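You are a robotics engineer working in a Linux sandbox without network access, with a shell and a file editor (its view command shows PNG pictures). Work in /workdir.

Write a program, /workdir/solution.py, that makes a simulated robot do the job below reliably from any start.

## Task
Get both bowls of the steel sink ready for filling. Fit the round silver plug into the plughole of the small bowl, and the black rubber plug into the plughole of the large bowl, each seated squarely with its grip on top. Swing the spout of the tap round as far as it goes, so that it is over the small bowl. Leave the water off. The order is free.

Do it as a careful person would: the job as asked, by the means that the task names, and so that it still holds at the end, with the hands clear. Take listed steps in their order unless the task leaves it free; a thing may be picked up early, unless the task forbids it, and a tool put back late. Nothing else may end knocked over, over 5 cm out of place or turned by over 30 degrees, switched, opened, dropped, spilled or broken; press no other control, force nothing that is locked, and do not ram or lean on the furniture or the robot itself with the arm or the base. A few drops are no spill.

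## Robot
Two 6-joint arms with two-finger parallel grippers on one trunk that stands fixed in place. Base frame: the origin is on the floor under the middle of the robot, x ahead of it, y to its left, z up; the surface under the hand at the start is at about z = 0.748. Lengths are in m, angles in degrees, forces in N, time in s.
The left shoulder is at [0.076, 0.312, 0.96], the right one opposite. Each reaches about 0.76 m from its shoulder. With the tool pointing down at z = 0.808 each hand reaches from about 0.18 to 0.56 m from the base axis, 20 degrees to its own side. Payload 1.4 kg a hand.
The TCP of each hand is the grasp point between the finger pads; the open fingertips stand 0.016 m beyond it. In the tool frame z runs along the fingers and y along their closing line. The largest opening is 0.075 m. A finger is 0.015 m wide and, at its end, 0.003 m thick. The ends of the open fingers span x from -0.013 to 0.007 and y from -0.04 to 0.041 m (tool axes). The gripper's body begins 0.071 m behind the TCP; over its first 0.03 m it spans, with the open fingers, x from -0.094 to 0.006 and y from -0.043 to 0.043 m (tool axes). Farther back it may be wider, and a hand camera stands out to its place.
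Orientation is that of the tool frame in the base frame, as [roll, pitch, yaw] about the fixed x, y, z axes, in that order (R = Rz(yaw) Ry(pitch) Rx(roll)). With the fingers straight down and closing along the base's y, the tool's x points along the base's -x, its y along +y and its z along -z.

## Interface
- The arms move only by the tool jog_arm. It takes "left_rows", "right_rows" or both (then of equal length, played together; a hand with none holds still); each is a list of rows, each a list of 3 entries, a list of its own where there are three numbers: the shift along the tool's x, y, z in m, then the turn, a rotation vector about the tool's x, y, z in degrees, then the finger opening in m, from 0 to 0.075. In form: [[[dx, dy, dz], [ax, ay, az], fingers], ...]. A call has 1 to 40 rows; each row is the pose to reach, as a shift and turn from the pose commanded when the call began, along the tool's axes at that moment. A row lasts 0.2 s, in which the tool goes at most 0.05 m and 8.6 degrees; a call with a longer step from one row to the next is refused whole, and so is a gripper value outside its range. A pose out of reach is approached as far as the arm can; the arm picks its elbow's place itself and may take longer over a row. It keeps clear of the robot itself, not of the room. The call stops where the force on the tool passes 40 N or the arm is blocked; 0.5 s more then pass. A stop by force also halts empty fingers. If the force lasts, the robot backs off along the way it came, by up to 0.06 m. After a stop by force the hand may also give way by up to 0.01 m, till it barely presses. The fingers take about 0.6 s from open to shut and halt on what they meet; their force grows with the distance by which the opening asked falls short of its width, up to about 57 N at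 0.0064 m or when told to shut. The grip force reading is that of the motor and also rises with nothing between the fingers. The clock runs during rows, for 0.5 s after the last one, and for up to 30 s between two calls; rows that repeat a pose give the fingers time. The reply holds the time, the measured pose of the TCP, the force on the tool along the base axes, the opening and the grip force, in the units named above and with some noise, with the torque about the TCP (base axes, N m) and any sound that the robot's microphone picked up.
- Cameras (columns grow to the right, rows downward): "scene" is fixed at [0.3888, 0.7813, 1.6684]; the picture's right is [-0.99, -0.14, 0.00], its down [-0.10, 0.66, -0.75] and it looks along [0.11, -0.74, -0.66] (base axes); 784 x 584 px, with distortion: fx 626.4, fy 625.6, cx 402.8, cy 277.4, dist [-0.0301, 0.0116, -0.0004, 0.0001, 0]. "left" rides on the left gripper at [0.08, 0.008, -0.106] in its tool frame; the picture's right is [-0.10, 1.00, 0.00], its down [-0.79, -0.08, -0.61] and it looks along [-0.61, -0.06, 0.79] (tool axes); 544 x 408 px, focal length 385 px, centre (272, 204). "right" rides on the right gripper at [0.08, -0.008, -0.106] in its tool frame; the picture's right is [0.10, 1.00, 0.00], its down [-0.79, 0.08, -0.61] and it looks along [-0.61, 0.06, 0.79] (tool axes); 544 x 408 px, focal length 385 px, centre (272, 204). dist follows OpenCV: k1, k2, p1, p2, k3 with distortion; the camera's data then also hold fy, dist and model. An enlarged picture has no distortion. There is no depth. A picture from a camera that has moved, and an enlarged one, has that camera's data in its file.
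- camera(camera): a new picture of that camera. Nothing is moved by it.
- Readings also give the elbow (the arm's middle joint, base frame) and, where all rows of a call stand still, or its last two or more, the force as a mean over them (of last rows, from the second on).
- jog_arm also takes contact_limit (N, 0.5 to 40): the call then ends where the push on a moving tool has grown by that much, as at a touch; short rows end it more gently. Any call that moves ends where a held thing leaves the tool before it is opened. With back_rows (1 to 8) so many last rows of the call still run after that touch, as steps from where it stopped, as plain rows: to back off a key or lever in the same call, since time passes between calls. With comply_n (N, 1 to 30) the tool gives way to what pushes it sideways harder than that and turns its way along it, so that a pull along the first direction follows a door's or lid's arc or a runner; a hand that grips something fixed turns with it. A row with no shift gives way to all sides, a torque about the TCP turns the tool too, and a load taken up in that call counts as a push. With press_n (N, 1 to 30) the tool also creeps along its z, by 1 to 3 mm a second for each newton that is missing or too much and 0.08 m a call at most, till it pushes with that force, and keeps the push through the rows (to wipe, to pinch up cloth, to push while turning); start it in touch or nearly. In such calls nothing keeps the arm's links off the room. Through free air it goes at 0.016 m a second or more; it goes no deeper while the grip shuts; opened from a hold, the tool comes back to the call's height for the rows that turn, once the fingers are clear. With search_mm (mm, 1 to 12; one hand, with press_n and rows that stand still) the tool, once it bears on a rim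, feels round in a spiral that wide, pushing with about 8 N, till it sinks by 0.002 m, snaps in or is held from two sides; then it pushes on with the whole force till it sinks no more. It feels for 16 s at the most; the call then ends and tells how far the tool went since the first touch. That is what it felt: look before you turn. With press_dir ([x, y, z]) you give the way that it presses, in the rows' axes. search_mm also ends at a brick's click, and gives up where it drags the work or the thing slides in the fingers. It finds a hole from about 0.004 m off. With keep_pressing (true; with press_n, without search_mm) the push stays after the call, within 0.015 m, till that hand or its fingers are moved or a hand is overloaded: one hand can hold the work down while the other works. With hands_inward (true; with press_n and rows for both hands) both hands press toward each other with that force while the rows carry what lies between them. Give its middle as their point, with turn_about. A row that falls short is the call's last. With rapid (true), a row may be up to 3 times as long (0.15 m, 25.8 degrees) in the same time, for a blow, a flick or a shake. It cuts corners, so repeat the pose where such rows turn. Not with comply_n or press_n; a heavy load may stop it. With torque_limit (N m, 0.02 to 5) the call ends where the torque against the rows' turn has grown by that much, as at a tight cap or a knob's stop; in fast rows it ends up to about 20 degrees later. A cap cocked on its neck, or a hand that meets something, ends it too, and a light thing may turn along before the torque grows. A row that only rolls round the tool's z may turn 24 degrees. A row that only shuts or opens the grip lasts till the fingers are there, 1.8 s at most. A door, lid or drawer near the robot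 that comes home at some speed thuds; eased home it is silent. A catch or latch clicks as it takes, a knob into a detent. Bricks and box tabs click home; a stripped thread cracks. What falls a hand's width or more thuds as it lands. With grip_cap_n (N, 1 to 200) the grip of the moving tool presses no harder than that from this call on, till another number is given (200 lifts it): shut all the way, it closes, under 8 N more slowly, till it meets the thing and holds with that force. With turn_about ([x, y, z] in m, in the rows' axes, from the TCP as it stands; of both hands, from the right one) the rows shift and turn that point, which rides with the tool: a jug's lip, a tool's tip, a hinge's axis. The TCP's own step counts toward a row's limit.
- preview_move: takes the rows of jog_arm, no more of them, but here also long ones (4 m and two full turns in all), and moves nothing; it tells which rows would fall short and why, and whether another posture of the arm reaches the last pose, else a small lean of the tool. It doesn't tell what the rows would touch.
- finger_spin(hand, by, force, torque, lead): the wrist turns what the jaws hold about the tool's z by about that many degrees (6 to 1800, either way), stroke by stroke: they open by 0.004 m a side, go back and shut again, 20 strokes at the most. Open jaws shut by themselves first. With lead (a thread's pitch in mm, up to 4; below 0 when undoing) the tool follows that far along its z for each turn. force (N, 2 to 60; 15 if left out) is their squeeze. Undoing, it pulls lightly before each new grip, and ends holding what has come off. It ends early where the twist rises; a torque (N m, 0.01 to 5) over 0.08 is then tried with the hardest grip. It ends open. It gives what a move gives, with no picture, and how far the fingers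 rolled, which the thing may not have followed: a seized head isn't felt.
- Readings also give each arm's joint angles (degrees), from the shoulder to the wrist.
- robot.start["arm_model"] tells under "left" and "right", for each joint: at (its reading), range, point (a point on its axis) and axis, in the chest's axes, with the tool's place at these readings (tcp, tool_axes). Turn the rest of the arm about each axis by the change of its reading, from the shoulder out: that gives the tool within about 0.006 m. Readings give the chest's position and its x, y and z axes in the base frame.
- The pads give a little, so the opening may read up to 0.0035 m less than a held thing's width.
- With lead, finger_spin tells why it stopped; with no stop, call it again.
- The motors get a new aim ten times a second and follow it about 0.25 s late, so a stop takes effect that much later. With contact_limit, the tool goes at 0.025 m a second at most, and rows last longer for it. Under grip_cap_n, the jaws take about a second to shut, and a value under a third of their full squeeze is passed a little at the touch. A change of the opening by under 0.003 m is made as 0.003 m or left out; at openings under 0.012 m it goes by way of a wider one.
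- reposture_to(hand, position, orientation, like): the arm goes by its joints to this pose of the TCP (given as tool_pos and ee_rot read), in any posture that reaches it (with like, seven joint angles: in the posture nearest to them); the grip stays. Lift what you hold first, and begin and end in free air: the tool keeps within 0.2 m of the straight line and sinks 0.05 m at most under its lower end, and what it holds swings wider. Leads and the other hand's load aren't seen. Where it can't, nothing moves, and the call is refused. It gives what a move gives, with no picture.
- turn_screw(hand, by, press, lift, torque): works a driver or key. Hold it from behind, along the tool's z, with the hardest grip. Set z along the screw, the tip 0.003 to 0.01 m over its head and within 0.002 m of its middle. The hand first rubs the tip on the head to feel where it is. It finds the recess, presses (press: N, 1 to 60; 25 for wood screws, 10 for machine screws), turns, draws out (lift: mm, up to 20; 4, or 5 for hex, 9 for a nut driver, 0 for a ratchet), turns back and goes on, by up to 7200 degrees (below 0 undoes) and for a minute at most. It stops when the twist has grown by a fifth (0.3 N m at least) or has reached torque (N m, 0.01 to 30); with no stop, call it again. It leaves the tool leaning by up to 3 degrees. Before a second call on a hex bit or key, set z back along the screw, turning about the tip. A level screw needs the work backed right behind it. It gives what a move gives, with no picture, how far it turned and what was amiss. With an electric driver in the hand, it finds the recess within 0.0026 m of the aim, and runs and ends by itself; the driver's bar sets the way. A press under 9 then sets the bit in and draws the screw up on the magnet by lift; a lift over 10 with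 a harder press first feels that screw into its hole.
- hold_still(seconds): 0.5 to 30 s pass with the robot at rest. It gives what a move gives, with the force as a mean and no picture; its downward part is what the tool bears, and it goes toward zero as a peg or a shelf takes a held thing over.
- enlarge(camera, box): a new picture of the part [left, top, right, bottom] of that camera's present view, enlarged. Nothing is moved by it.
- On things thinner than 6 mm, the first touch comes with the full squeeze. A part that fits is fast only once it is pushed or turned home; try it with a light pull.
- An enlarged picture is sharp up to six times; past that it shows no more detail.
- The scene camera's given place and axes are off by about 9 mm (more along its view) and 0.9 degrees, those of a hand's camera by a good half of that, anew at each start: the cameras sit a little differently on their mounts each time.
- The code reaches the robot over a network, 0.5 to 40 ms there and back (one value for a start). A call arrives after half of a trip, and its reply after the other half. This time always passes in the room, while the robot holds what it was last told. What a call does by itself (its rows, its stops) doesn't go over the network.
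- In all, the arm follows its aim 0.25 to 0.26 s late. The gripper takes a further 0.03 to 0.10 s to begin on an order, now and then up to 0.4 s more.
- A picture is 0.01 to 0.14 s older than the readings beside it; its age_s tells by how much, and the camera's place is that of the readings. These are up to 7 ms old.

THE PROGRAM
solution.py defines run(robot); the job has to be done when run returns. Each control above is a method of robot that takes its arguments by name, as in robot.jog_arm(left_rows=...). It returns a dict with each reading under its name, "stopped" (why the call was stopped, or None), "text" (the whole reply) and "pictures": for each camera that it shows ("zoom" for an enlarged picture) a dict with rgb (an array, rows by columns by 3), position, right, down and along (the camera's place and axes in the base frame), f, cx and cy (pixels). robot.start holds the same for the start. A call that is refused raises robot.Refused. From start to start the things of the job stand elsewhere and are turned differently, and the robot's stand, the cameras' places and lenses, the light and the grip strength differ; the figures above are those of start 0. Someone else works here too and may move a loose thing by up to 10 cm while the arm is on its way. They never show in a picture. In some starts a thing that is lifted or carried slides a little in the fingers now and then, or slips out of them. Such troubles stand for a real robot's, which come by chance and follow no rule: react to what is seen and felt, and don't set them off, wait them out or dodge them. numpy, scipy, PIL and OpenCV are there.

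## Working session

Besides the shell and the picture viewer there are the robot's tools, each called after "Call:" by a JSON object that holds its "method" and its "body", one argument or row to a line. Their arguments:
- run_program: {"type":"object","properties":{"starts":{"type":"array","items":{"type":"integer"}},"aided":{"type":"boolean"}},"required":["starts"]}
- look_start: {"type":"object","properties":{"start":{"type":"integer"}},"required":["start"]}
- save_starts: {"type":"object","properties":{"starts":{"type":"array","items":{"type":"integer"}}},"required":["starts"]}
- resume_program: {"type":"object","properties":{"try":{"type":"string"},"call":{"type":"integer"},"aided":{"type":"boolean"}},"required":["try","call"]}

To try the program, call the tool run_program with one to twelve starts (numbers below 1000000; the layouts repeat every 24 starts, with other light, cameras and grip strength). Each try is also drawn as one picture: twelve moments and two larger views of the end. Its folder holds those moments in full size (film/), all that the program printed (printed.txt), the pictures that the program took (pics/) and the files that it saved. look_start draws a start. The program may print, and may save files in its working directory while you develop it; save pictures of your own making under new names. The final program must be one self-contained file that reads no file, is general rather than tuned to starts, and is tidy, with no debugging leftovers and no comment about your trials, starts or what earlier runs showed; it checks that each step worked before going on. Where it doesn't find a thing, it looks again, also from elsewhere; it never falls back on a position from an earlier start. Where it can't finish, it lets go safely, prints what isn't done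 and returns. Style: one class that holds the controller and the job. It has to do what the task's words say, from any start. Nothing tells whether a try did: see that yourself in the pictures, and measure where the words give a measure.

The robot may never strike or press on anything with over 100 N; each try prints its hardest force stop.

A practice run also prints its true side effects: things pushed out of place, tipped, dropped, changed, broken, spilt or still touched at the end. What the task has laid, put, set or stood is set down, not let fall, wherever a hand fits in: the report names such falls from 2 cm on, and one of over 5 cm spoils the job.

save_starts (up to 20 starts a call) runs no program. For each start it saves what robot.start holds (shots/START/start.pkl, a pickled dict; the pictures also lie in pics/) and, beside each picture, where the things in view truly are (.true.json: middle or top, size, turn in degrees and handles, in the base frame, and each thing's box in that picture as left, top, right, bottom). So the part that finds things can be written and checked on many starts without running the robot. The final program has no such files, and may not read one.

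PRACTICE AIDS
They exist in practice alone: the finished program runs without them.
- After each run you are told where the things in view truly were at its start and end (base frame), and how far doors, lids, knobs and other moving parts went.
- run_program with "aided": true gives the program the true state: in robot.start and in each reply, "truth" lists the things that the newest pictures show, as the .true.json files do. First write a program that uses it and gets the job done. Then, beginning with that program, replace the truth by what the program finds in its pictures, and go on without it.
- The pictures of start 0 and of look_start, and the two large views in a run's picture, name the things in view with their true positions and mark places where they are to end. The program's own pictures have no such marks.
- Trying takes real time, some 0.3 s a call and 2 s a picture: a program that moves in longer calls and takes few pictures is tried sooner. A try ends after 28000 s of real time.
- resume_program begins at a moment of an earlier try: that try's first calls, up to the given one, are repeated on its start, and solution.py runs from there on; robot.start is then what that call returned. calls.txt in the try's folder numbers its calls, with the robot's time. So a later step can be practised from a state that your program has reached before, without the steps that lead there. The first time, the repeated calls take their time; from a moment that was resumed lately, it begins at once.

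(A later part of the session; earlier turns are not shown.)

View /workdir/dev/t.png

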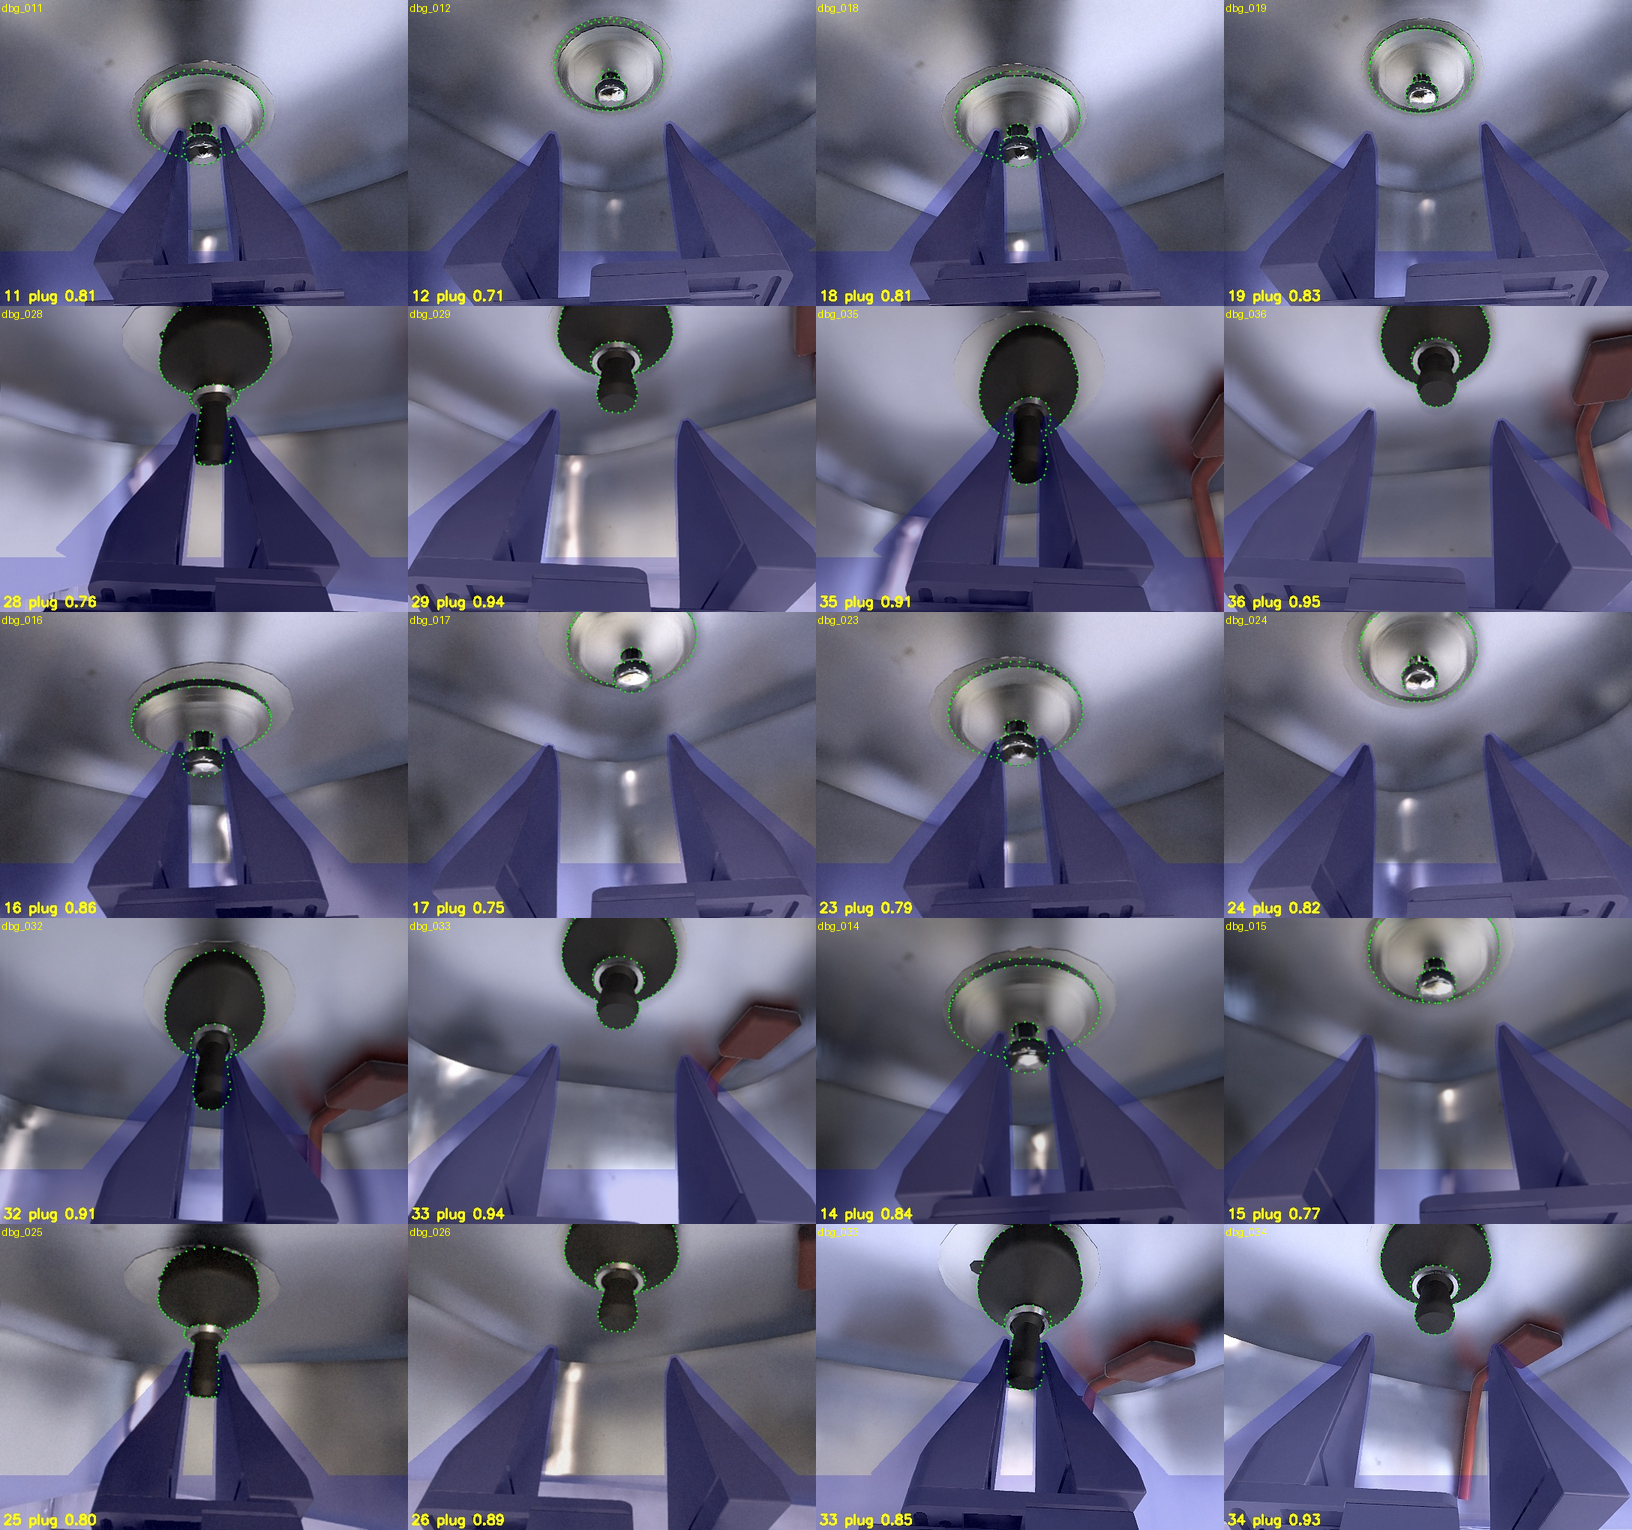

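```bash
cd /workdir/runs && for r in 011_start1 011_start2 011_start3; do echo == $r; grep -B9 -A7 "^let_go" $r/debug.txt | grep -v "^sight\|origin\|rise\|let_go\|travel" | cut -c1-135; done | head -120
```

```text
== 011_start1
press_down left [-31.4,406.0,26.3][-32.2,17.2,0.1]
      jog l t53.9 n3 [-31.9,405.1,25.2][-32.3,17.4,0.0] lead [-0.1,1.0,-0.1,0.1,-0.1,-0.1] F [-1.0, 0.3, 1.7] w 0.0198 21.7   
      jog l t55.0 n3 [-30.9,407.1,25.5][-32.1,17.1,0.1] lead [0.0,1.0,0.4,-1.2,0.2,-0.0] F [-2.8, 1.2, 2.0] w 0.0198 22.1   
      jog l t56.1 n3 [-32.6,405.9,23.3][-32.3,17.0,0.2] lead [-0.1,1.4,0.8,-1.5,0.1,0.1] F [1.1, 0.7, 5.6] w 0.0198 21.3   
      jog l t57.3 n3 [-32.0,407.3,22.8][-32.1,17.0,0.1] lead [0.1,2.0,1.3,-2.1,-0.3,0.2] F [-10.1, 4.4, 6.2] w 0.0198 21.7   
      jog l t58.8 n5 [-32.1,407.6,25.1][-32.1,17.1,0.2] lead [-0.0,0.4,-0.3,-0.0,-0.1,0.0] F [3.5, -1.4, 0.4] w 0.0198 21.0   
   #11 plug [-31.7,407.0,-0.3] tilt [0.8,0.0] score 0.81
   load [6.7,-0.1,24.4] [17.6,0.5] True
      jog l t61.5 n4 [-32.4,407.2,24.9][-32.2,17.0,0.1] lead [0.0,0.3,-0.1,-0.2,0.0,-0.1] F [2.7, -0.8, 0.1] w 0.0599 0.0   
      jog l t63.2 n6 [-33.3,407.7,53.1][-32.2,16.8,0.1] lead [0.0,-0.9,-0.8,0.5,-0.0,-0.1] F [0.1, 0.5, -2.2] w 0.0599 0.2   
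      jog l t64.6 n4 [-36.4,409.2,69.6][-31.9,17.3,-0.2] lead [0.1,-1.0,0.4,0.0,-0.1,0.1] F [5.7, -2.6, -0.1] w 0.0599 0.1   
   #12 plug [-35.4,409.4,2.7] tilt [-1.3,-0.8] score 0.71
--
press_down left [-32.3,406.6,26.1][-31.9,16.4,0.1]
      jog l t95.3 n3 [-33.5,406.7,24.0][-31.8,16.3,-0.1] lead [-0.2,0.9,-0.2,-0.0,0.4,0.3] F [0.0, 0.1, 1.1] w 0.0196 20.6   
      jog l t96.9 n3 [-33.2,406.3,23.4][-32.0,16.0,0.1] lead [-0.1,0.7,0.3,-1.2,0.3,0.2] F [-7.3, 2.2, 1.9] w 0.0196 22.2   
      jog l t98.0 n3 [-32.3,407.1,22.9][-31.8,16.2,0.1] lead [0.1,1.0,1.2,-1.6,0.0,-0.1] F [4.4, -1.2, 4.4] w 0.0196 22.8   
      jog l t99.2 n3 [-32.6,405.8,22.6][-31.9,16.3,0.1] lead [-0.0,1.6,1.5,-2.0,-0.2,0.1] F [4.4, -1.2, 5.8] w 0.0196 22.4   
      jog l t100.7 n5 [-32.4,405.5,23.4][-32.0,16.4,0.1] lead [0.0,0.1,-0.0,0.0,0.0,-0.1] F [-0.8, -0.5, 0.3] w 0.0196 22.7   
   #18 plug [-30.8,404.7,-1.6] tilt [0.4,-0.1] score 0.81
   load [5.3,0.1,24.5] [16.8,0.3] True
      jog l t103.6 n4 [-31.9,406.0,23.5][-32.0,16.4,0.3] lead [0.0,0.1,0.1,-0.0,-0.2,-0.1] F [-2.3, 1.7, 0.0] w 0.0595 0.0   
      jog l t105.3 n6 [-33.7,406.8,52.0][-32.0,15.9,0.2] lead [-0.0,-1.0,-0.4,-0.0,-0.1,-0.1] F [-4.3, 2.0, -2.3] w 0.0595 0.0   
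      jog l t106.7 n4 [-36.3,408.6,69.0][-31.9,17.3,0.3] lead [0.1,-0.7,-0.4,0.3,-0.4,0.3] F [7.1, -3.9, -1.6] w 0.0595 0.0   
   #19 plug [-30.9,402.9,-2.8] tilt [-0.3,0.0] score 0.83
--
      jog r t161.7 n3 [-3.2,0.3,47.0][-30.6,39.7,0.1] lead [0.4,0.6,0.5,-0.6,-0.3,0.2] F [0.6, 0.2, 2.1] w 0.0154 20.7   
      jog r t162.8 n3 [-4.7,0.9,44.7][-30.5,39.6,-0.1] lead [0.3,1.0,0.5,-1.0,-0.3,0.2] F [-0.6, -0.7, 3.7] w 0.0154 21.0   
      jog r t164.0 n3 [-3.9,1.1,44.2][-30.6,39.8,-0.1] lead [0.2,1.4,0.6,-1.4,0.0,0.2] F [-3.2, -0.2, 4.3] w 0.0154 20.6   
      jog r t165.1 n3 [-2.0,-0.8,43.4][-30.8,40.3,0.1] lead [-0.0,2.0,0.8,-1.2,0.6,0.2] F [-2.5, 0.1, 5.1] w 0.0156 21.6   
      jog r t166.2 n3 [-0.0,1.3,42.0][-30.5,40.8,0.6] lead [0.1,2.3,0.6,-0.6,0.6,0.2] F [-1.8, 0.5, 6.9] w 0.0156 20.9   
      jog r t167.8 n5 [0.6,1.9,42.9][-30.5,40.9,0.5] lead [-0.1,0.0,0.2,-0.2,0.1,0.0] F [0.7, -0.3, 0.5] w 0.0156 21.0   
   #28 plug [1.6,-0.3,-5.6] tilt [3.0,1.9] score 0.76
   load [30.2,-1.7,37.9] [42.5,3.6] True
      jog r t170.7 n4 [0.6,2.0,42.8][-30.6,40.9,0.4] lead [-0.1,-0.0,0.3,-0.2,0.3,-0.0] F [0.2, 0.0, -0.2] w 0.0602 0.0   
      jog r t172.4 n6 [-0.4,1.2,71.1][-30.6,40.8,0.3] lead [-0.1,-0.9,-0.7,0.5,0.2,-0.0] F [-0.8, 0.4, -2.0] w 0.0602 0.1   
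      jog r t174.0 n5 [-21.1,16.0,87.3][-36.7,29.8,0.3] lead [0.3,1.0,-0.8,0.4,0.2,0.0] F [-1.4, -0.7, 0.4] w 0.0602 0.0   
   #29 plug [-5.5,-0.0,-4.1] tilt [2.6,2.4] score 0.94
--
press_down right [-2.5,0.3,42.0][-15.5,18.3,1.3]
      jog r t199.1 n3 [-3.9,-0.3,40.3][-15.4,18.1,1.3] lead [0.3,0.7,-0.1,-0.1,-0.4,0.4] F [-6.3, -0.7, 0.4] w 0.0148 21.3   
      jog r t200.2 n3 [-3.6,-0.1,40.3][-15.4,18.0,1.3] lead [0.3,1.0,-0.2,-1.0,-0.4,0.3] F [-6.0, -0.4, 2.8] w 0.0148 21.3   
      jog r t201.3 n3 [-4.0,-0.1,39.9][-15.4,18.1,1.3] lead [0.3,1.7,0.4,-1.3,-0.4,0.3] F [3.9, -0.9, 4.8] w 0.0148 21.0   
      jog r t202.5 n3 [-3.9,0.0,39.6][-15.4,18.1,1.3] lead [0.2,2.2,0.8,-2.0,-0.4,0.3] F [0.3, -0.3, 6.7] w 0.0148 21.6   
      jog r t204.0 n5 [-3.3,-0.6,40.5][-15.4,18.2,1.3] lead [0.1,-0.0,0.2,-0.1,0.0,0.1] F [0.1, -0.5, -0.3] w 0.0148 20.9   
   #35 plug [-0.1,-1.0,-1.6] tilt [-0.7,0.1] score 0.91
   load [10.1,-0.4,41.0] [17.5,1.1] True
      jog r t206.7 n4 [-3.3,-0.7,40.5][-15.4,18.2,1.3] lead [0.1,-0.0,0.2,-0.1,0.0,0.1] F [0.6, 0.1, 0.4] w 0.0595 0.1   
      jog r t208.4 n6 [-4.4,-0.3,68.0][-15.4,17.9,1.3] lead [0.1,-1.0,-0.7,0.4,-0.1,0.0] F [2.0, 0.1, -2.1] w 0.0595 0.1   
      jog r t209.8 n4 [-12.8,0.5,97.5][-15.5,18.2,1.4] lead [0.2,-1.1,0.6,0.1,-0.4,0.2] F [6.8, -0.3, -0.3] w 0.0595 0.1   
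   #36 plug [-0.5,-0.8,-2.7] tilt [0.4,0.3] score 0.95
== 011_start2
      jog l t72.2 n3 [-28.9,404.2,36.7][-37.9,29.6,-0.1] lead [0.2,0.7,-0.2,-0.4,-0.4,0.3] F [-5.0, 2.0, 0.4] w 0.0196 23.1   
press_down left [-29.7,404.9,25.2][-38.0,29.5,-0.1]
      jog l t73.3 n3 [-29.1,404.2,28.7][-38.0,29.7,-0.3] lead [0.1,1.1,0.7,-0.8,-0.1,0.3] F [-2.0, -0.6, 3.4] w 0.0196 22.9   
      jog l t74.5 n3 [-29.3,402.7,28.0][-38.1,29.9,-0.0] lead [0.1,1.9,0.8,-1.1,0.2,0.3] F [-0.1, -1.1, 5.7] w 0.0196 22.5   
      jog l t75.6 n3 [-28.5,403.6,27.5][-38.0,29.9,-0.1] lead [0.2,2.4,1.0,-1.5,0.2,0.3] F [-1.3, 0.2, 7.2] w 0.0196 22.4   
      jog l t77.1 n5 [-28.3,403.6,29.6][-38.0,30.0,-0.1] lead [-0.0,0.3,0.0,-0.2,0.0,0.0] F [0.6, -0.6, 0.8] w 0.0196 22.3   
   #16 plug [-28.7,404.2,4.6] tilt [-0.2,-0.8] score 0.86
   load [13.0,0.3,21.3] [30.4,-0.8] True
      jog l t79.8 n4 [-28.6,401.0,30.1][-38.4,30.3,-0.4] lead [0.1,0.2,0.1,-0.1,0.6,-0.0] F [0.1, -0.5, 1.2] w 0.0595 0.0   
      jog l t81.5 n6 [-29.4,401.8,58.0][-38.2,29.9,-0.3] lead [0.1,-1.0,-0.4,0.2,0.1,0.0] F [-1.9, 0.8, -2.0] w 0.0595 0.0   
      jog l t82.7 n3 [-23.3,400.0,74.6][-38.2,30.3,-0.4] lead [0.1,-0.6,-0.8,0.5,-0.1,-0.1] F [-1.0, 0.9, -2.2] w 0.0595 0.1   
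   #17 plug [-19.3,414.8,5.3] tilt [1.4,-3.6] score 0.75
--
press_down left [-28.0,404.0,31.4][-27.1,18.5,1.6]
      jog l t109.6 n3 [-30.1,406.1,29.7][-26.9,18.1,1.5] lead [0.0,1.1,-0.2,-0.2,-0.2,0.1] F [-0.9, 1.3, 0.9] w 0.0197 22.6   
      jog l t110.7 n3 [-29.6,403.8,28.7][-27.2,18.1,1.5] lead [-0.1,1.2,-0.2,-0.9,-0.1,0.1] F [-8.3, 3.8, 2.2] w 0.0197 23.4   
      jog l t111.8 n3 [-28.6,406.1,28.5][-26.8,18.5,1.6] lead [-0.0,1.9,0.1,-1.0,0.2,0.1] F [1.5, -1.7, 3.5] w 0.0196 22.3   
      jog l t112.9 n3 [-29.6,403.4,28.0][-27.1,18.4,1.6] lead [-0.0,2.2,0.3,-1.8,-0.2,0.3] F [-7.5, 3.4, 4.2] w 0.0196 22.5   
      jog l t114.5 n5 [-28.9,404.4,29.7][-27.0,18.5,1.6] lead [-0.1,0.2,0.0,-0.1,0.0,-0.0] F [2.1, -1.4, 1.4] w 0.0196 22.8   
   #23 plug [-32.0,406.2,-0.6] tilt [0.7,-0.8] score 0.79
   load [13.0,-0.6,27.6] [19.5,1.2] True
      jog l t117.6 n4 [-29.1,404.2,29.6][-26.9,18.6,1.7] lead [-0.1,0.3,-0.3,0.2,-0.1,0.0] F [6.0, -3.0, 1.3] w 0.0597 0.1   
      jog l t119.3 n6 [-29.7,405.5,57.1][-27.0,18.5,1.6] lead [-0.2,-0.8,-1.0,0.8,0.1,-0.1] F [0.8, 0.3, -2.1] w 0.0597 0.0   
      jog l t120.5 n3 [-24.4,402.2,73.0][-27.0,19.4,1.7] lead [-0.3,0.9,-0.8,1.0,0.3,-0.3] F [-4.0, 1.2, 0.6] w 0.0597 0.2   
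   #24 plug [-31.0,405.4,-1.7] tilt [0.0,-0.8] score 0.82
--
press_down right [-1.3,-0.1,47.5][4.4,20.9,-0.3]
      jog r t170.8 n3 [-1.2,0.1,47.0][4.5,21.0,-0.3] lead [0.1,0.9,0.1,0.0,-0.1,0.3] F [3.9, -0.6, 2.5] w 0.0153 20.7   
      jog r t171.9 n3 [-1.4,-0.9,46.5][4.4,21.0,-0.3] lead [0.1,1.3,0.2,-0.5,-0.0,0.3] F [1.8, 0.6, 4.8] w 0.0153 21.2   
      jog r t173.1 n3 [-1.2,0.2,45.9][4.5,21.0,-0.3] lead [0.1,1.9,0.7,-1.2,0.1,0.2] F [2.4, -0.1, 5.4] w 0.0153 20.9   
      jog r t174.2 n3 [-1.4,-0.6,45.7][4.4,21.1,-0.2] lead [0.0,2.4,0.8,-1.6,0.1,0.3] F [-6.2, -0.4, 6.2] w 0.0153 21.2   
      jog r t175.7 n5 [-0.8,0.2,47.0][4.5,21.2,-0.3] lead [-0.1,0.1,0.2,-0.1,0.1,-0.0] F [2.8, -0.2, 0.6] w 0.0153 21.2   
   #32 plug [1.7,0.4,-0.6] tilt [-1.0,-0.3] score 0.91
   load [14.8,0.3,45.3] [20.2,-0.6] True
      jog r t178.8 n4 [-0.9,0.4,47.0][4.5,21.2,-0.3] lead [-0.1,0.1,0.1,-0.1,0.1,-0.0] F [4.3, 0.2, 0.2] w 0.06 0.1   
      jog r t180.5 n6 [-2.3,-0.2,75.1][4.4,21.1,-0.3] lead [-0.1,-0.7,-1.1,0.8,0.1,-0.1] F [0.7, 0.7, -1.5] w 0.06 0.2   
      jog r t181.9 n4 [-4.5,2.1,98.7][4.5,20.9,-0.2] lead [-0.0,-0.7,-1.0,0.4,-0.0,0.1] F [0.3, -0.1, -2.7] w 0.06 0.1   
   #33 plug [1.1,0.3,0.3] tilt [-0.3,0.1] score 0.94
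== 011_start3
      jog l t66.0 n3 [-32.0,406.5,35.6][-35.7,24.5,-0.3] lead [0.2,-1.1,-0.7,0.1,-0.5,0.2] F [-1.1, 0.4, -2.4] w 0.02 26.0   
press_down left [-30.8,405.6,24.9][-35.8,24.9,-0.4]
      jog l t67.1 n3 [-31.8,405.7,24.9][-35.8,24.9,-0.4] lead [0.2,1.3,-0.4,0.1,-0.4,0.2] F [9.5, -3.4, 3.1] w 0.02 25.8   
      jog l t68.2 n3 [-31.8,406.2,24.4][-35.8,24.8,-0.5] lead [0.1,1.8,-0.6,-0.8,-0.3,0.1] F [-6.6, 1.9, 3.2] w 0.02 25.3   
      jog l t69.3 n3 [-31.5,405.3,24.3][-35.9,24.7,-0.5] lead [-0.0,1.7,1.0,-2.1,0.0,0.1] F [1.2, -0.3, 4.1] w 0.02 25.9   
      jog l t70.9 n5 [-32.0,405.9,25.4][-35.9,24.7,-0.5] lead [-0.0,0.4,-0.5,0.1,0.0,-0.0] F [-5.1, 2.0, 0.0] w 0.02 25.5   
   #14 plug [-32.5,406.1,1.5] tilt [1.1,-0.5] score 0.84
   load [10.4,0.1,21.5] [25.9,-0.3] True
      jog l t74.0 n4 [-31.9,405.8,25.5][-35.9,24.8,-0.5] lead [-0.0,0.5,-0.7,0.3,0.0,-0.0] F [0.1, -0.3, 0.3] w 0.0596 0.1   
      jog l t75.7 n6 [-31.8,405.8,55.1][-35.8,25.0,-0.4] lead [-0.0,-0.5,-1.4,1.0,-0.0,0.0] F [1.9, -0.7, -1.9] w 0.0596 0.1   
      jog l t76.9 n3 [-34.5,406.3,66.6][-36.8,26.7,-0.4] lead [0.2,-1.1,0.7,-0.9,-0.4,0.2] F [14.6, -5.0, -1.3] w 0.0596 0.0   
   #15 plug [-30.9,406.9,1.8] tilt [0.2,-0.2] score 0.77
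--
press_down right [-3.6,2.3,48.7][-30.4,42.5,-0.2]
      jog r t141.2 n3 [-4.3,1.0,48.3][-30.5,42.6,-0.2] lead [0.1,1.0,0.1,-0.1,-0.3,0.3] F [-0.6, 0.5, 1.7] w 0.0152 24.2   
      jog r t142.3 n3 [-4.1,2.3,45.7][-30.4,42.5,-0.2] lead [0.1,1.1,-0.4,-0.5,-0.2,0.2] F [-8.6, 0.1, 2.5] w 0.0152 24.1   
      jog r t143.4 n3 [-2.8,2.1,45.2][-30.5,42.9,-0.0] lead [0.1,1.6,0.4,-0.6,-0.1,0.2] F [0.1, -0.6, 3.1] w 0.0152 23.9   
      jog r t144.5 n3 [-2.5,1.2,45.1][-30.5,43.0,-0.0] lead [0.2,2.2,0.5,-1.0,0.3,0.1] F [-6.7, -0.6, 4.7] w 0.0152 24.3   
      jog r t146.1 n5 [-2.3,1.7,46.3][-30.5,43.1,-0.0] lead [-0.1,0.1,0.0,-0.1,0.1,-0.0] F [-1.6, 0.1, 1.4] w 0.0152 23.9   
   #25 plug [0.2,-0.5,-2.3] tilt [-0.7,-0.4] score 0.80
   load [30.8,-0.8,37.8] [42.7,-0.7] True
      jog r t149.0 n4 [-2.2,1.6,46.5][-30.5,43.2,-0.0] lead [-0.1,0.2,-0.1,0.1,0.1,0.0] F [0.6, 0.1, 1.2] w 0.0596 0.1   
      jog r t150.7 n6 [-2.6,1.5,74.3][-30.5,42.9,-0.2] lead [-0.1,-1.2,-0.2,0.0,0.1,-0.0] F [-0.7, -0.9, -2.6] w 0.0596 0.1   
      jog r t152.2 n5 [-17.3,11.4,91.8][-35.1,33.4,-0.5] lead [0.2,0.9,-0.9,0.5,0.2,0.6] F [-6.7, -0.7, 0.2] w 0.0596 0.1   
   #26 plug [-3.4,3.4,-3.5] tilt [0.3,-0.3] score 0.89
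```

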